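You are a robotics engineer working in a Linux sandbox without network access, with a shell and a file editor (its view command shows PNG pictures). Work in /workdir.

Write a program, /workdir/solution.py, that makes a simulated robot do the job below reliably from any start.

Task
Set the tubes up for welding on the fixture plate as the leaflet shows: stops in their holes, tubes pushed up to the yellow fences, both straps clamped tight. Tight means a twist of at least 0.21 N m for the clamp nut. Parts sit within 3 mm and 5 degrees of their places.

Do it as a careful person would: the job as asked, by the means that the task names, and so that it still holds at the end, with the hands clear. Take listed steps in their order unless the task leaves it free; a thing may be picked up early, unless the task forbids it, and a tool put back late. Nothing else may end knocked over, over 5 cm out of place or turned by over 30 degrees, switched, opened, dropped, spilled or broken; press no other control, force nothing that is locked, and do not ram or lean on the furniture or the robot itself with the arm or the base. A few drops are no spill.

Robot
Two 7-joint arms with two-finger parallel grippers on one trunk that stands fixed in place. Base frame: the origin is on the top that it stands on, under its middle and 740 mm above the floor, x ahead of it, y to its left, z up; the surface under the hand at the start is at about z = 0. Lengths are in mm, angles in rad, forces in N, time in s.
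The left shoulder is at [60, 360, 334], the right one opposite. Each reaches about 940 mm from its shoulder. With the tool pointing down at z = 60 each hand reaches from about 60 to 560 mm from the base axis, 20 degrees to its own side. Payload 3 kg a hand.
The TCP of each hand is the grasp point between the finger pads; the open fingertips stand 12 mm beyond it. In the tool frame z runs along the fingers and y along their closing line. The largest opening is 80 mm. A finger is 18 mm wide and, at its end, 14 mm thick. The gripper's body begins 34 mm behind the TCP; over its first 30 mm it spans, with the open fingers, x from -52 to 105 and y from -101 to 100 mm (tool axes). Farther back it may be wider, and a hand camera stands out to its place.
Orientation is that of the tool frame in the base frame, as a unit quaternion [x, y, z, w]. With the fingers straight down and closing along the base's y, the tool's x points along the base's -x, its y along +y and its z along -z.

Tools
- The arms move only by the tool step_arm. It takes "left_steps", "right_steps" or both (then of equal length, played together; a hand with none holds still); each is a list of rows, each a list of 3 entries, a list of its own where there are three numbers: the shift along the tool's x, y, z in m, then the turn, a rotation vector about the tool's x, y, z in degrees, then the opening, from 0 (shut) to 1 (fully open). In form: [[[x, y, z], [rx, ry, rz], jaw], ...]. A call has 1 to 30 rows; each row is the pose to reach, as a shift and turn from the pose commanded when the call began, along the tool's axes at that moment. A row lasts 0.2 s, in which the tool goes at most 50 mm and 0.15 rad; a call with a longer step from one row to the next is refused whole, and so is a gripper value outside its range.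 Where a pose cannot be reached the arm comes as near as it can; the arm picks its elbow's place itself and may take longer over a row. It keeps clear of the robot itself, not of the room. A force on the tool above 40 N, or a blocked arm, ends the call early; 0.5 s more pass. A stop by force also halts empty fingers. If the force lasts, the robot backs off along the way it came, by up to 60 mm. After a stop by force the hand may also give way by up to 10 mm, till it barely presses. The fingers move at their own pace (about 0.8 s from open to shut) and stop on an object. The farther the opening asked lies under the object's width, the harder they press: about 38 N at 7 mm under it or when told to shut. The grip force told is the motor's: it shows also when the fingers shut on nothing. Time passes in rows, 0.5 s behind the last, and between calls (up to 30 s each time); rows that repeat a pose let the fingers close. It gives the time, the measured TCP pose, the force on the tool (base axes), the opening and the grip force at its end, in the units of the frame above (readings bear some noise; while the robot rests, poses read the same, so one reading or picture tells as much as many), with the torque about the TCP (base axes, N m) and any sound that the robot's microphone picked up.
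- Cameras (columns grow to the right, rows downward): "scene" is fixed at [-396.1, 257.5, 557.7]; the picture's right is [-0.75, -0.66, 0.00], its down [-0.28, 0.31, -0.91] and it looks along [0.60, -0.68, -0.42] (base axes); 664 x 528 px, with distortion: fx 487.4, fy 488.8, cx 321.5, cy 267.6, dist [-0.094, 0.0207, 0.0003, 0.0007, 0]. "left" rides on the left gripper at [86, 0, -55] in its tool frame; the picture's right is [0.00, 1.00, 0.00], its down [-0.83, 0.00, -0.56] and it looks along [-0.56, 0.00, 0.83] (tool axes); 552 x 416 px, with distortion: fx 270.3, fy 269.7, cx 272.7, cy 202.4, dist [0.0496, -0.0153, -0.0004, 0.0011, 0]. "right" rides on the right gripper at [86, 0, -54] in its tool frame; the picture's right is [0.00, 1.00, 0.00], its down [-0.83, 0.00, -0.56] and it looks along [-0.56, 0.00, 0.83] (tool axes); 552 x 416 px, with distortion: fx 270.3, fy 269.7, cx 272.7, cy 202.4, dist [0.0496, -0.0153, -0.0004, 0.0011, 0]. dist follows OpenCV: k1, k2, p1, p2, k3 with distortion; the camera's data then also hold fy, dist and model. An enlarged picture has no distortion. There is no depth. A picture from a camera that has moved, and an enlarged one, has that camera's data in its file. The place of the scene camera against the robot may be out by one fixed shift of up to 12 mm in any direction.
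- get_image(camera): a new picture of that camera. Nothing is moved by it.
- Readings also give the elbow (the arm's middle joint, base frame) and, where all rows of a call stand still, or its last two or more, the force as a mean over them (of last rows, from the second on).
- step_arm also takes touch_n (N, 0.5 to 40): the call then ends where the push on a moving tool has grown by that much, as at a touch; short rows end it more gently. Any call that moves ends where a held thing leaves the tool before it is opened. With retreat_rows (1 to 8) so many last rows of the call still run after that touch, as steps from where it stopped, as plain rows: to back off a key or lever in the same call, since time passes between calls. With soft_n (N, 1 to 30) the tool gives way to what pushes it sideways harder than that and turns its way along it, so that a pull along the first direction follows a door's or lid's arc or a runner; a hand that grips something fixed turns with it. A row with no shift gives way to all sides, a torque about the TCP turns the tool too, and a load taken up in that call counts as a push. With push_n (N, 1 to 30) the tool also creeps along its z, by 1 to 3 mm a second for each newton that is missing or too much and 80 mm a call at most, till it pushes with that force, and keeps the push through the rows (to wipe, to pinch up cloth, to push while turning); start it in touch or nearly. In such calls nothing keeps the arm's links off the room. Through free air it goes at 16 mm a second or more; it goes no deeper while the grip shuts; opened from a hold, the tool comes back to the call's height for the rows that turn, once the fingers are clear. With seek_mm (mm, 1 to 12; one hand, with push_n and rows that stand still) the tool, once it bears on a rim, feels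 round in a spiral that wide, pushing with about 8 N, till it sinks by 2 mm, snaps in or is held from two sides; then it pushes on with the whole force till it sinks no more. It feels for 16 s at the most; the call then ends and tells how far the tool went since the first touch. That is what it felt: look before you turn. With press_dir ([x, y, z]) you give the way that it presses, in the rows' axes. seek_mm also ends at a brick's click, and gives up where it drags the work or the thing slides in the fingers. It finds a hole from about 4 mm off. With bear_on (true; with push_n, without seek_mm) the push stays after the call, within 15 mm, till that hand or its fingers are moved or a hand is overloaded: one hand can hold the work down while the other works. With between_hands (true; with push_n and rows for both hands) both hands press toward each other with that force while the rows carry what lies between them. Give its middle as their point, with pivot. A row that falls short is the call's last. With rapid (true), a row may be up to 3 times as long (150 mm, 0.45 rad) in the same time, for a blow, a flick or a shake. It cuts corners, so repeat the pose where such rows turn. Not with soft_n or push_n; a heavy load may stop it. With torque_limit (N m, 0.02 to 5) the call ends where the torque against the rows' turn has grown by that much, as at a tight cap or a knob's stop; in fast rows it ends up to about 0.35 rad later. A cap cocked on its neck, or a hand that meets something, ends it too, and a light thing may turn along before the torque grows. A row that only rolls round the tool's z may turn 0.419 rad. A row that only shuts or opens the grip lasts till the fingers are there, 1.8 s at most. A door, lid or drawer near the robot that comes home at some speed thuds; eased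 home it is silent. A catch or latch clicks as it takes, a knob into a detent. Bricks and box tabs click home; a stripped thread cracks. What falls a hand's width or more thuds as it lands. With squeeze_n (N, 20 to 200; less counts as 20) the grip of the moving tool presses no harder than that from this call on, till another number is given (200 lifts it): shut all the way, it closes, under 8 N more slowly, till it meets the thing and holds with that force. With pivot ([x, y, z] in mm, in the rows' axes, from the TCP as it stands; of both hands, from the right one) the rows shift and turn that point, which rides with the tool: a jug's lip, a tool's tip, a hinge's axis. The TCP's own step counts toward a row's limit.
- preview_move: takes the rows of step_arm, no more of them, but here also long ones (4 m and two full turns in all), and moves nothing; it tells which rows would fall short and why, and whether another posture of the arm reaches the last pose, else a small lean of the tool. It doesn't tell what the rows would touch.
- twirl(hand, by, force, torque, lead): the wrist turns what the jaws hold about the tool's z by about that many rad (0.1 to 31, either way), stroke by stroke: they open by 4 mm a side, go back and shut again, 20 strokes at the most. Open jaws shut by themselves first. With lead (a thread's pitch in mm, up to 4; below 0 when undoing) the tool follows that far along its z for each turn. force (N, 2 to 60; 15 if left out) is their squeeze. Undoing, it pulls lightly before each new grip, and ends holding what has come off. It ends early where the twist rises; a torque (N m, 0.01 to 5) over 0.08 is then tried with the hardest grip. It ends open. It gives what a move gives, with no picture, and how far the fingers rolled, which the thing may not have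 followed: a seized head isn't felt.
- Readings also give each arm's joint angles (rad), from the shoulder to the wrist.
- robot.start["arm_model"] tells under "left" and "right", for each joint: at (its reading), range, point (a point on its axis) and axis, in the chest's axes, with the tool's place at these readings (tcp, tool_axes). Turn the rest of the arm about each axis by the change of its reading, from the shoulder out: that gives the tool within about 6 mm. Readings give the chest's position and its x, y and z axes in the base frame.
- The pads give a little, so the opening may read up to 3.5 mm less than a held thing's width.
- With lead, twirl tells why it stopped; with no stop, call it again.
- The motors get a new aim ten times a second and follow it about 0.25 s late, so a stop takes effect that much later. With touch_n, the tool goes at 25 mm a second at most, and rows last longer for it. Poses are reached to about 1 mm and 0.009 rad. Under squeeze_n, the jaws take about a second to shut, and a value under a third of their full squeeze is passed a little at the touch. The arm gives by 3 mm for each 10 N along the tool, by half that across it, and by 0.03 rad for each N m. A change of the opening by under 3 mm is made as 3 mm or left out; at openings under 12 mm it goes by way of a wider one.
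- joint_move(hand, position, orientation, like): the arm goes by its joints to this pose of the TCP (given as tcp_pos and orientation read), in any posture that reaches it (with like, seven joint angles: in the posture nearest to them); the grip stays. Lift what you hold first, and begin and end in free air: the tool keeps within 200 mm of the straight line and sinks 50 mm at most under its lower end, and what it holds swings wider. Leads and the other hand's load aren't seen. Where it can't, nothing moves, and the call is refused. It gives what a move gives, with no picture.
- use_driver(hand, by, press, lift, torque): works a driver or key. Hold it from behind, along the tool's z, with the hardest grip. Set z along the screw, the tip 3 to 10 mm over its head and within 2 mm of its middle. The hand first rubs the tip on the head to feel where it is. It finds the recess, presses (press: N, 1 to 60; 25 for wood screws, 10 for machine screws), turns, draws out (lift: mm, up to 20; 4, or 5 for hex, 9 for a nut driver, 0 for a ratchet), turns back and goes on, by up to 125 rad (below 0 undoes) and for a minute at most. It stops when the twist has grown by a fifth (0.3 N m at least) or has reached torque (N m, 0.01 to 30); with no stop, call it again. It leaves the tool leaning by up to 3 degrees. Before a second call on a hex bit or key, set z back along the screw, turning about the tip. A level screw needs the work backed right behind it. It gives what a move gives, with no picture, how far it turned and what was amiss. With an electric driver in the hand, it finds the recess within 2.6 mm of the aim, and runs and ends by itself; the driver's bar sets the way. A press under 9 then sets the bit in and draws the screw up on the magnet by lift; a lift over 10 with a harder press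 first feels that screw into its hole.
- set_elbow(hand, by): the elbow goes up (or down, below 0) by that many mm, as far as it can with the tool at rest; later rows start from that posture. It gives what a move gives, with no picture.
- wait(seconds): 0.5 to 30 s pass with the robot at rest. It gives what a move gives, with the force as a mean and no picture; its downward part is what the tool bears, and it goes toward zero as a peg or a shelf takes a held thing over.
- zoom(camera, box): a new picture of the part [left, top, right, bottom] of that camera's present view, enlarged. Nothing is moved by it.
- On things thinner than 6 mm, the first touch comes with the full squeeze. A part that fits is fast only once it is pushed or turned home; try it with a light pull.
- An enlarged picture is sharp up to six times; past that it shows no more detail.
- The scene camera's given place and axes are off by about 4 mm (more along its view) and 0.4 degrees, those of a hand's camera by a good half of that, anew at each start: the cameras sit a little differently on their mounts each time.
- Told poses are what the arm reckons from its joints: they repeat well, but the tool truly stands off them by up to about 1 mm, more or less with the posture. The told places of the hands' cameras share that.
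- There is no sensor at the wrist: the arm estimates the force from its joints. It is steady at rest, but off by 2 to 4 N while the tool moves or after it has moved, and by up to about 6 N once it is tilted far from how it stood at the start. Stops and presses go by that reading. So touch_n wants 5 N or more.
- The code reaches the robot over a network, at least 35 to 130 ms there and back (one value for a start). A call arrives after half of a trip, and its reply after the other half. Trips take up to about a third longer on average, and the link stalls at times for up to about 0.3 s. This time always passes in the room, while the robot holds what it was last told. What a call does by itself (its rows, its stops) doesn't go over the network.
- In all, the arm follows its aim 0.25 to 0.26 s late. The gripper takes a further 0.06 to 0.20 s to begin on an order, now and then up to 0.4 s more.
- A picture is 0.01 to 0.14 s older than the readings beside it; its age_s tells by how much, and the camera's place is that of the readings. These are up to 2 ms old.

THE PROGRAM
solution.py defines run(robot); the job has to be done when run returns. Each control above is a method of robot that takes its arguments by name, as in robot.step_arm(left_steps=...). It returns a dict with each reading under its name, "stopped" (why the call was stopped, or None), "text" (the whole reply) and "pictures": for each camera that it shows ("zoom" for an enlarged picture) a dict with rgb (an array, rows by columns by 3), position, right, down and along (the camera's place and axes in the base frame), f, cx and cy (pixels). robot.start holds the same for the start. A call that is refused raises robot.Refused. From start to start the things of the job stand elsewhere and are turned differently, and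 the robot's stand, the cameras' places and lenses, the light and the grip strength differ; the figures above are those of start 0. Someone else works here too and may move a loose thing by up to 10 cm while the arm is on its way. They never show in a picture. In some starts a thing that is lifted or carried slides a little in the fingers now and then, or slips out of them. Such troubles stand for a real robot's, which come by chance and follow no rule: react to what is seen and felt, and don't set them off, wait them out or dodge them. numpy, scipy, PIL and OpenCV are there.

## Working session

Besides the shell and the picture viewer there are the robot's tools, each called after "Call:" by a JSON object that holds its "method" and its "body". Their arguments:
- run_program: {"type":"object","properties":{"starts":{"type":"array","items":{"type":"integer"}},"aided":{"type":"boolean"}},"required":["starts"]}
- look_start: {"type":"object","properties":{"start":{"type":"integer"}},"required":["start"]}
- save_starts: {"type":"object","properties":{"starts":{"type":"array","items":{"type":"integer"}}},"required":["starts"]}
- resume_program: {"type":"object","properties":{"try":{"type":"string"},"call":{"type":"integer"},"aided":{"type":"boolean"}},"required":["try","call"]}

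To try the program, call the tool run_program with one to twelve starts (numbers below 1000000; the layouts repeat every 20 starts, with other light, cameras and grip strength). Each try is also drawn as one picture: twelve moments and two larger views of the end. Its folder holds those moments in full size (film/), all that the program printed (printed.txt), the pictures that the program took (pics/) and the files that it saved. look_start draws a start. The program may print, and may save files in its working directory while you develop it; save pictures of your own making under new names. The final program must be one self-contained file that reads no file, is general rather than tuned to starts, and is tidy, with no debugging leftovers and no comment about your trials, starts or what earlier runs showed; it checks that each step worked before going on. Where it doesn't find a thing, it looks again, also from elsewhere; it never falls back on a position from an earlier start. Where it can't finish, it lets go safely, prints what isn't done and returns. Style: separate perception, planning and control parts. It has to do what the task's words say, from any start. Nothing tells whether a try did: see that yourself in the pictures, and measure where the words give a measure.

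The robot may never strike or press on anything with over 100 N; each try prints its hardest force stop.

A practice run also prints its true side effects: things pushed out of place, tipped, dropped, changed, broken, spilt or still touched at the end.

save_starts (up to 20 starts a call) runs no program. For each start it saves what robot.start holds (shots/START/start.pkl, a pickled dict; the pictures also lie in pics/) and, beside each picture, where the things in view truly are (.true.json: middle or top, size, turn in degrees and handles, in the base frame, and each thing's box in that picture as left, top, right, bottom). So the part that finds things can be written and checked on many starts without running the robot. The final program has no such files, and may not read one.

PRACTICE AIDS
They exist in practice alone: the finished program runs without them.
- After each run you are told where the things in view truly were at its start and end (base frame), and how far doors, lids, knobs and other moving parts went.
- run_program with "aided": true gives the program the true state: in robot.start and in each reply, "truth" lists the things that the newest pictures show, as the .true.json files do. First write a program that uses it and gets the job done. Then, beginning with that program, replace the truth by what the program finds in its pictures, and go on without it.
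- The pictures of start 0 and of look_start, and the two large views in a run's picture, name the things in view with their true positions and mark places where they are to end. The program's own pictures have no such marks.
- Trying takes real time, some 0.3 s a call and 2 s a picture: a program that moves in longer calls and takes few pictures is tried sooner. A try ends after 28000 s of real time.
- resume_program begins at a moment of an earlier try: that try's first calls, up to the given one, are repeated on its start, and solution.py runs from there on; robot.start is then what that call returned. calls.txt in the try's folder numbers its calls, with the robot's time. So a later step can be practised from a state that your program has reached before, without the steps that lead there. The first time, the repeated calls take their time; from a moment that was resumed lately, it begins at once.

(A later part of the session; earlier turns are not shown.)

View /workdir/v/t.png

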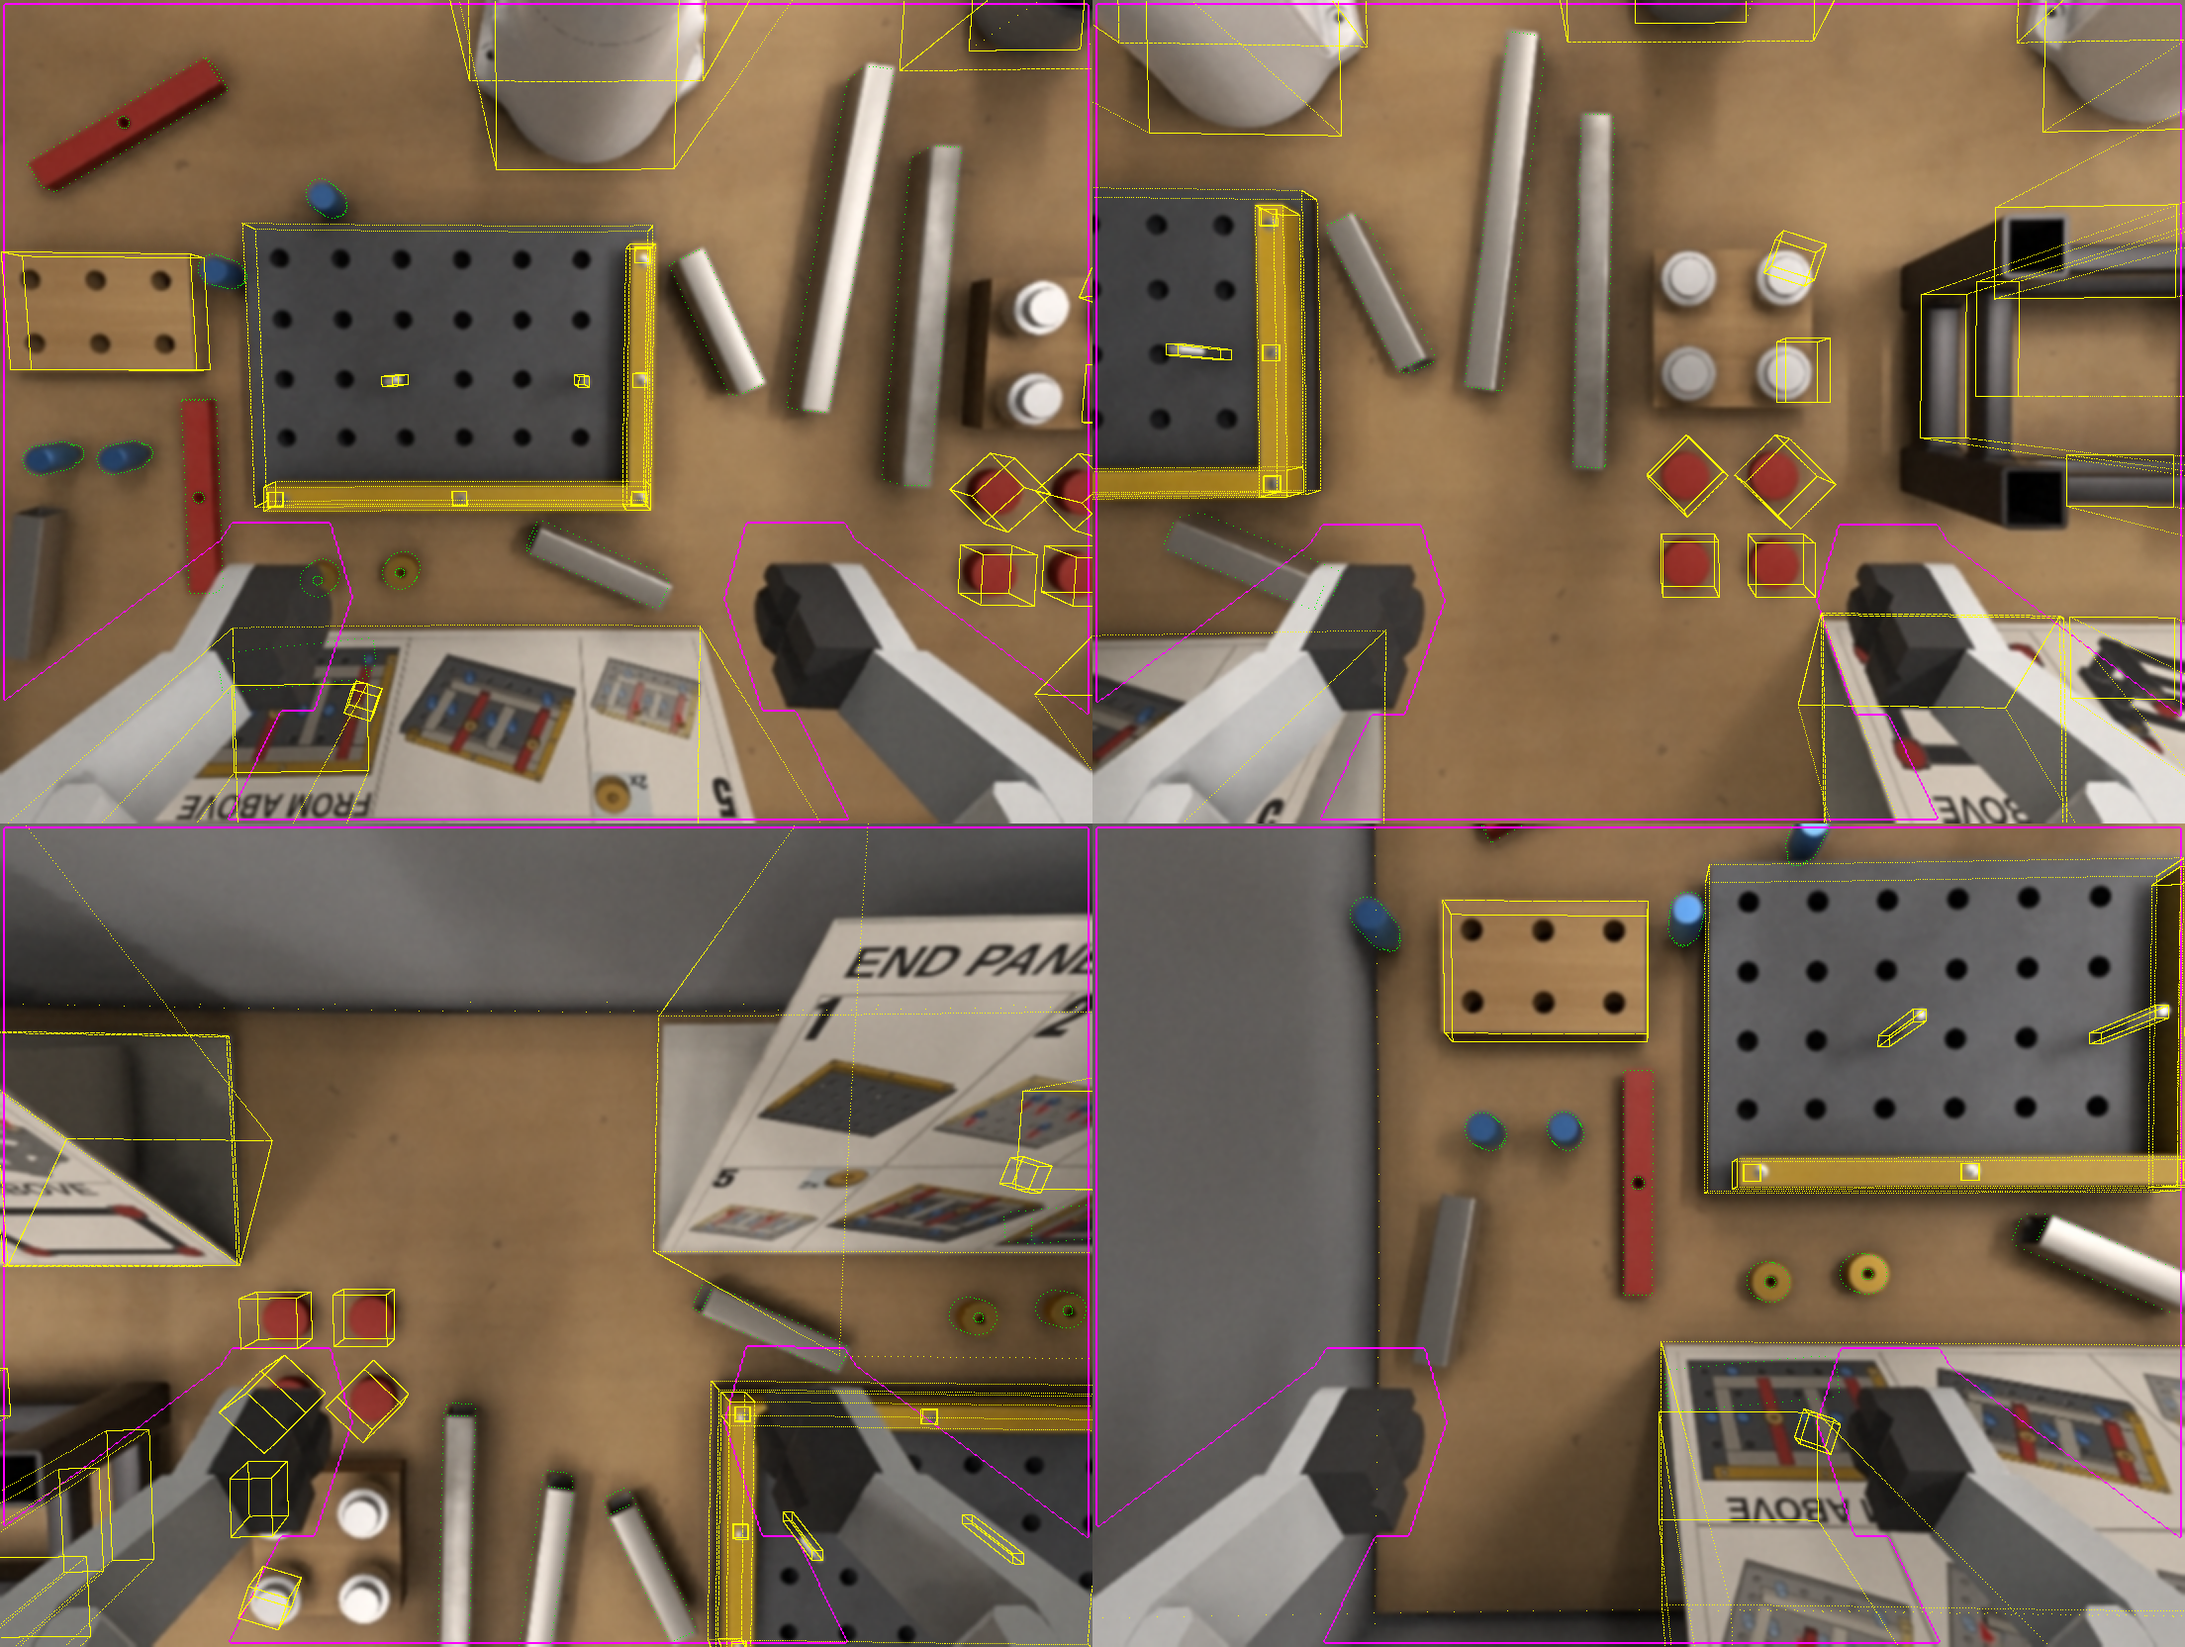

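```bash
cd /workdir; wc -l src/*.py exp/*.py; cat build.sh
```

```text
   16 src/00_head.py
  125 src/10_geometry.py
  144 src/20_things.py
  274 src/30_views.py
  280 src/35_survey.py
  141 src/40_arm_model.py
  158 src/45_paths.py
  199 src/50_handling.py
   82 src/60_control.py
   29 exp/common.py
   20 exp/probe.py
   18 exp/survey.py
   30 exp/touch.py
   23 exp/truth.py
 1539 total
#!/bin/bash
# usage: build.sh [extra files appended]
cd /workdir; cat src/*.py "$@" > solution.py; cat src/*.py > core.py; python3 -m py_compile solution.py
```

```bash
cd /workdir; cat src/00_head.py src/10_geometry.py src/20_things.py
```

```text
"""Sets an end panel up for tack welding on the fixture plate, as the leaflet shows.

Parts: geometry, perception, planning, control and the job itself.
Lengths are in mm, angles in rad and forces in N unless a name says otherwise.
"""
import itertools
import re
from dataclasses import dataclass, field
from functools import lru_cache

import cv2
import numpy as np
from scipy.optimize import least_squares
from scipy.sparse.csgraph import dijkstra
from scipy.spatial.transform import Rotation


# ======================================================================================
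# Geometry
# ======================================================================================

UP = np.array([0.0, 0.0, 1.0])


class Trouble(Exception):
    """A step did not work out; the caller may try it another way."""


def unit(v):
    v = np.asarray(v, float)
    return v / np.linalg.norm(v, axis=-1, keepdims=True)


def turn_about(axis, angle):
    """Rotation matrices about coordinate axis 0, 1 or 2; angle may be an array."""
    angle = np.asarray(angle, float)
    i, j = (axis + 1) % 3, (axis + 2) % 3
    m = np.zeros(angle.shape + (3, 3))
    m[..., axis, axis] = 1.0
    m[..., i, i] = m[..., j, j] = np.cos(angle)
    m[..., j, i] = np.sin(angle)
    m[..., i, j] = -m[..., j, i]
    return m


def rot_y(angle):
    return turn_about(1, angle)


def rot_z(angle):
    return turn_about(2, angle)


def wrap(angle, period=2 * np.pi):
    return (angle + period / 2) % period - period / 2


class Pose:
    """A rigid placement: rotation matrix R and position p."""

    def __init__(self, p=(0.0, 0.0, 0.0), R=None):
        self.p = np.array(p, float)
        self.R = np.eye(3) if R is None else np.array(R, float)

    def __matmul__(self, other):
        return Pose(self.p + self.R @ other.p, self.R @ other.R)

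    def __call__(self, points):
        return np.asarray(points, float) @ self.R.T + self.p

    def inverse(self):
        return Pose(-self.R.T @ self.p, self.R.T)

    def shifted(self, shift):
        return Pose(self.p + shift, self.R)

    def nudged(self, twist):
        """Moved by a shift and a rotation vector, both along its own axes."""
        return self @ Pose(twist[:3], Rotation.from_rotvec(twist[3:]).as_matrix())

    def twist_to(self, other):
        step = self.inverse() @ other
        return np.r_[step.p, Rotation.from_matrix(step.R).as_rotvec()]

    @property
    def yaw(self):
        return float(np.arctan2(self.R[1, 0], self.R[0, 0]))


def tool_axes(yaw, pitch=0.0):
    """Fingers down. The hand camera faces along yaw; a positive pitch lifts its side."""
    return rot_z(yaw) @ np.diag([-1.0, 1.0, -1.0]) @ rot_y(pitch)


@dataclass(eq=False)
class Solid:
    """A box whose upright edges are rounded; fully rounded, it is a cylinder."""
    pose: Pose
    half: tuple
    rounding: float = 0.0

    def distance(self, points):
        d = np.abs((points - self.pose.p) @ self.pose.R) - self.half
        a, b = d[..., 0] + self.rounding, d[..., 1] + self.rounding
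        flat = (np.hypot(np.maximum(a, 0), np.maximum(b, 0))
                + np.minimum(np.maximum(a, b), 0) - self.rounding)
        return (np.hypot(np.maximum(flat, 0), np.maximum(d[..., 2], 0))
                + np.minimum(np.maximum(flat, d[..., 2]), 0))

    def bounds(self):
        reach = np.abs(self.pose.R) @ self.half
        return self.pose.p - reach, self.pose.p + reach


def block(x, y, z, frame=None):
    """The solid between the given limits along the axes of a frame."""
    limits = np.array([x, y, z], float)
    return Solid((frame or Pose()) @ Pose(limits.mean(1)), tuple(np.ptp(limits, axis=1) / 2))


def post(x, y, radius, z, frame=None):
    centre = Pose((x, y, (z[0] + z[1]) / 2))
    return Solid((frame or Pose()) @ centre, (radius, radius, (z[1] - z[0]) / 2), radius)


def box_surface(x, y, z, spacing):
    """Points on the faces of a box."""
    lines = [np.linspace(a, b, int(np.ceil(abs(b - a) / spacing)) + 1) for a, b in (x, y, z)]
    points = np.stack(np.meshgrid(*lines, indexing="ij"), -1).reshape(-1, 3)
    on_face = (points == points.min(0)) | (points == points.max(0))
    return points[on_face.any(1)]


def beads(start, end, radius, count):
    """A row of balls as rows of x, y, z, radius."""
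    return np.c_[np.linspace(start, end, count), np.full(count, radius)]


def as_balls(points, radius=0.0):
    return np.c_[points, np.full(len(points), radius)]



# ======================================================================================
# The things of the job, and the set-up that the leaflet shows
# ======================================================================================

@dataclass(frozen=True)
class Kind:
    """A sort of part. Its frame is in the middle of its body, x along a bar, z up."""
    name: str
    size: tuple
    colour: str
    count: int
    is_round: bool = False
    rounding: float = 0.0    # of a bar's long edges
    bore: float = 0.0

    @property
    def width(self):
        return self.size[1]

    @property
    def half(self):
        return np.array(self.size) / 2

    @property
    def turns(self):
        """Turns about its z that leave it looking the same."""
        return [Pose(R=r) for r in rot_z(np.arange(0, 6.28, np.pi / (12 if self.is_round else 1)))]


STOP = Kind("stop", (24, 24, 24), "blue", 6, is_round=True)
LONG_TUBE = Kind("long tube", (275, 25, 25), "steel", 2, rounding=2.5)
SHORT_TUBE = Kind("short tube", (124, 25, 25), "steel", 3, rounding=2.5)
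STRAP = Kind("strap", (170, 22, 12), "red", 2, bore=9.5)
NUT = Kind("nut", (30, 30, 12), "brass", 2, is_round=True, bore=8.0)
KINDS = (STOP, LONG_TUBE, SHORT_TUBE, STRAP, NUT)
PIN_RADIUS, PIN_LENGTH = 8.0, 10.0

# The plate's frame is on its top, in the hole next to the corner of the fences.
PLATE_HEIGHT = 20.0
HOLE_PITCH = 50.0
FENCE = 38.0
STUDS = [(-50.0, 0.0), (-50.0, -150.0)]
STUD_HEIGHT = 48.0
HOLES = np.array([(x, y, 0.0) for x in -HOLE_PITCH * np.arange(4)
                  for y in -HOLE_PITCH * np.arange(6) if (x, y) not in STUDS])
ACROSS = rot_z(np.pi / 2)
STOP_SEATS = [Pose((x, y, 12)) for x, y in
              ((-150, 0), (-150, -200), (-50, -50), (-50, -100), (-50, -200), (-50, -250))]
FAR_TUBE_SEAT = Pose((25.5, -99.5, 12.5), ACROSS)
NEAR_TUBE_SEAT = Pose((-123.5, -99.5, 12.5), ACROSS)
SHORT_TUBE_SEATS = [Pose((-49, y, 12.5)) for y in (25.5, -75, -225)]
STRAP_SEATS = [Pose((x, y, 31)) for x, y in STUDS]
NUT_SEATS = [Pose((x, y, 43)) for x, y in STUDS]

LEAFLET_WIDTH, LEAFLET_LENGTH, LEAFLET_DEPTH, LEAFLET_LEAN = 420.0, 306.0, 193.0, np.radians(30)
BLOCK_HALF, BLOCK_HEIGHT = (48.0, 75.0), 18.0


@dataclass(eq=False)
class Part:
    kind: Kind
    pose: Pose
    seat: Pose = None        # its place on the fixture, once it is there

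    def __str__(self):
        return f"the {self.kind.name} at ({self.pose.p[0]:.0f}, {self.pose.p[1]:.0f})"

    @property
    def solids(self):
        half = self.kind.half
        body = Solid(self.pose, tuple(half), half[0] if self.kind.is_round else 0.0)
        if self.kind is not STOP:
            return [body]
        return [body, post(0, 0, PIN_RADIUS, (-half[2] - PIN_LENGTH, -half[2]), self.pose)]

    @property
    def balls(self):
        """Its shape as balls, for checks against solids."""
        x, y, z = self.kind.half
        if self.kind.is_round:
            local = beads((0, 0, 0), (0, 0, -z if self.kind is STOP else 0), x + 1, 2)
        else:
            local = as_balls(box_surface((-x, x), (-y, y), (-z, z), 13))
        return np.c_[self.pose(local[:, :3]), local[:, 3]]


def resting_height(kind):
    """Of a part's middle above what it stands on."""
    return kind.half[2] + (PIN_LENGTH if kind is STOP else 0)


def lying_axes(heading):
    """A stop on its side, its top end toward the heading."""
    return rot_z(heading) @ rot_y(np.pi / 2)


def fixture_solids(plate):
    outer = FENCE + 20
    return ([block((-178, 60), (-278, 60), (-PLATE_HEIGHT, 0), plate),
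             block((FENCE, outer), (-260, outer), (0, 20), plate),
             block((-159, outer), (FENCE, outer), (0, 20), plate)]
            + [post(x, y, 4, (0, STUD_HEIGHT), plate) for x, y in STUDS]
            + [post(x, y, 6, (20, 21.5), plate) for x, y in
               ((48, 48), (48, -100), (48, -250), (-50, 48), (-150, 48))])


def leaflet_solids(foot, width=LEAFLET_WIDTH):
    """The leaning sheet and its stand; foot is the middle of its lower edge, x into it."""
    across = (-width / 2, width / 2)
    return [block((0, 130), across, (0, LEAFLET_LENGTH), foot @ Pose(R=rot_y(LEAFLET_LEAN))),
            block((0, LEAFLET_DEPTH), across, (0, 4), foot)]


def block_solid(middle):
    return block((-BLOCK_HALF[0], BLOCK_HALF[0]), (-BLOCK_HALF[1], BLOCK_HALF[1]),
                 (0, BLOCK_HEIGHT), middle)


ROBOT_BASES = [s for y in (-360, 360) for s in (
    post(60, y, 76, (0, 330)), block((-100, 65), (y - 98, y + 98), (0, 140)))] + [
    post(0, 0, 45, (0, 1500)), block((-60, 60), (-100, 100), (0, 100))]
TABLE = block((-2000, 2000), (-2000, 2000), (-100, 0))


@dataclass
class Scene:
    """What is known of the bench."""
    plate: Pose = None
    furniture: list = field(default_factory=list)
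    clutter: list = field(default_factory=list)
    parts: list = field(default_factory=list)
    bench: tuple = None      # least and greatest x and y of the bench top

    def solids(self, without=None):
        return ([TABLE] + self.furniture + self.clutter
                + [s for part in self.parts if part is not without for s in part.solids])

    def loose(self, kind):
        return [part for part in self.parts if part.kind is kind and part.seat is None]

    def seated(self, seat):
        return next((part for part in self.parts if part.seat is seat), None)
```

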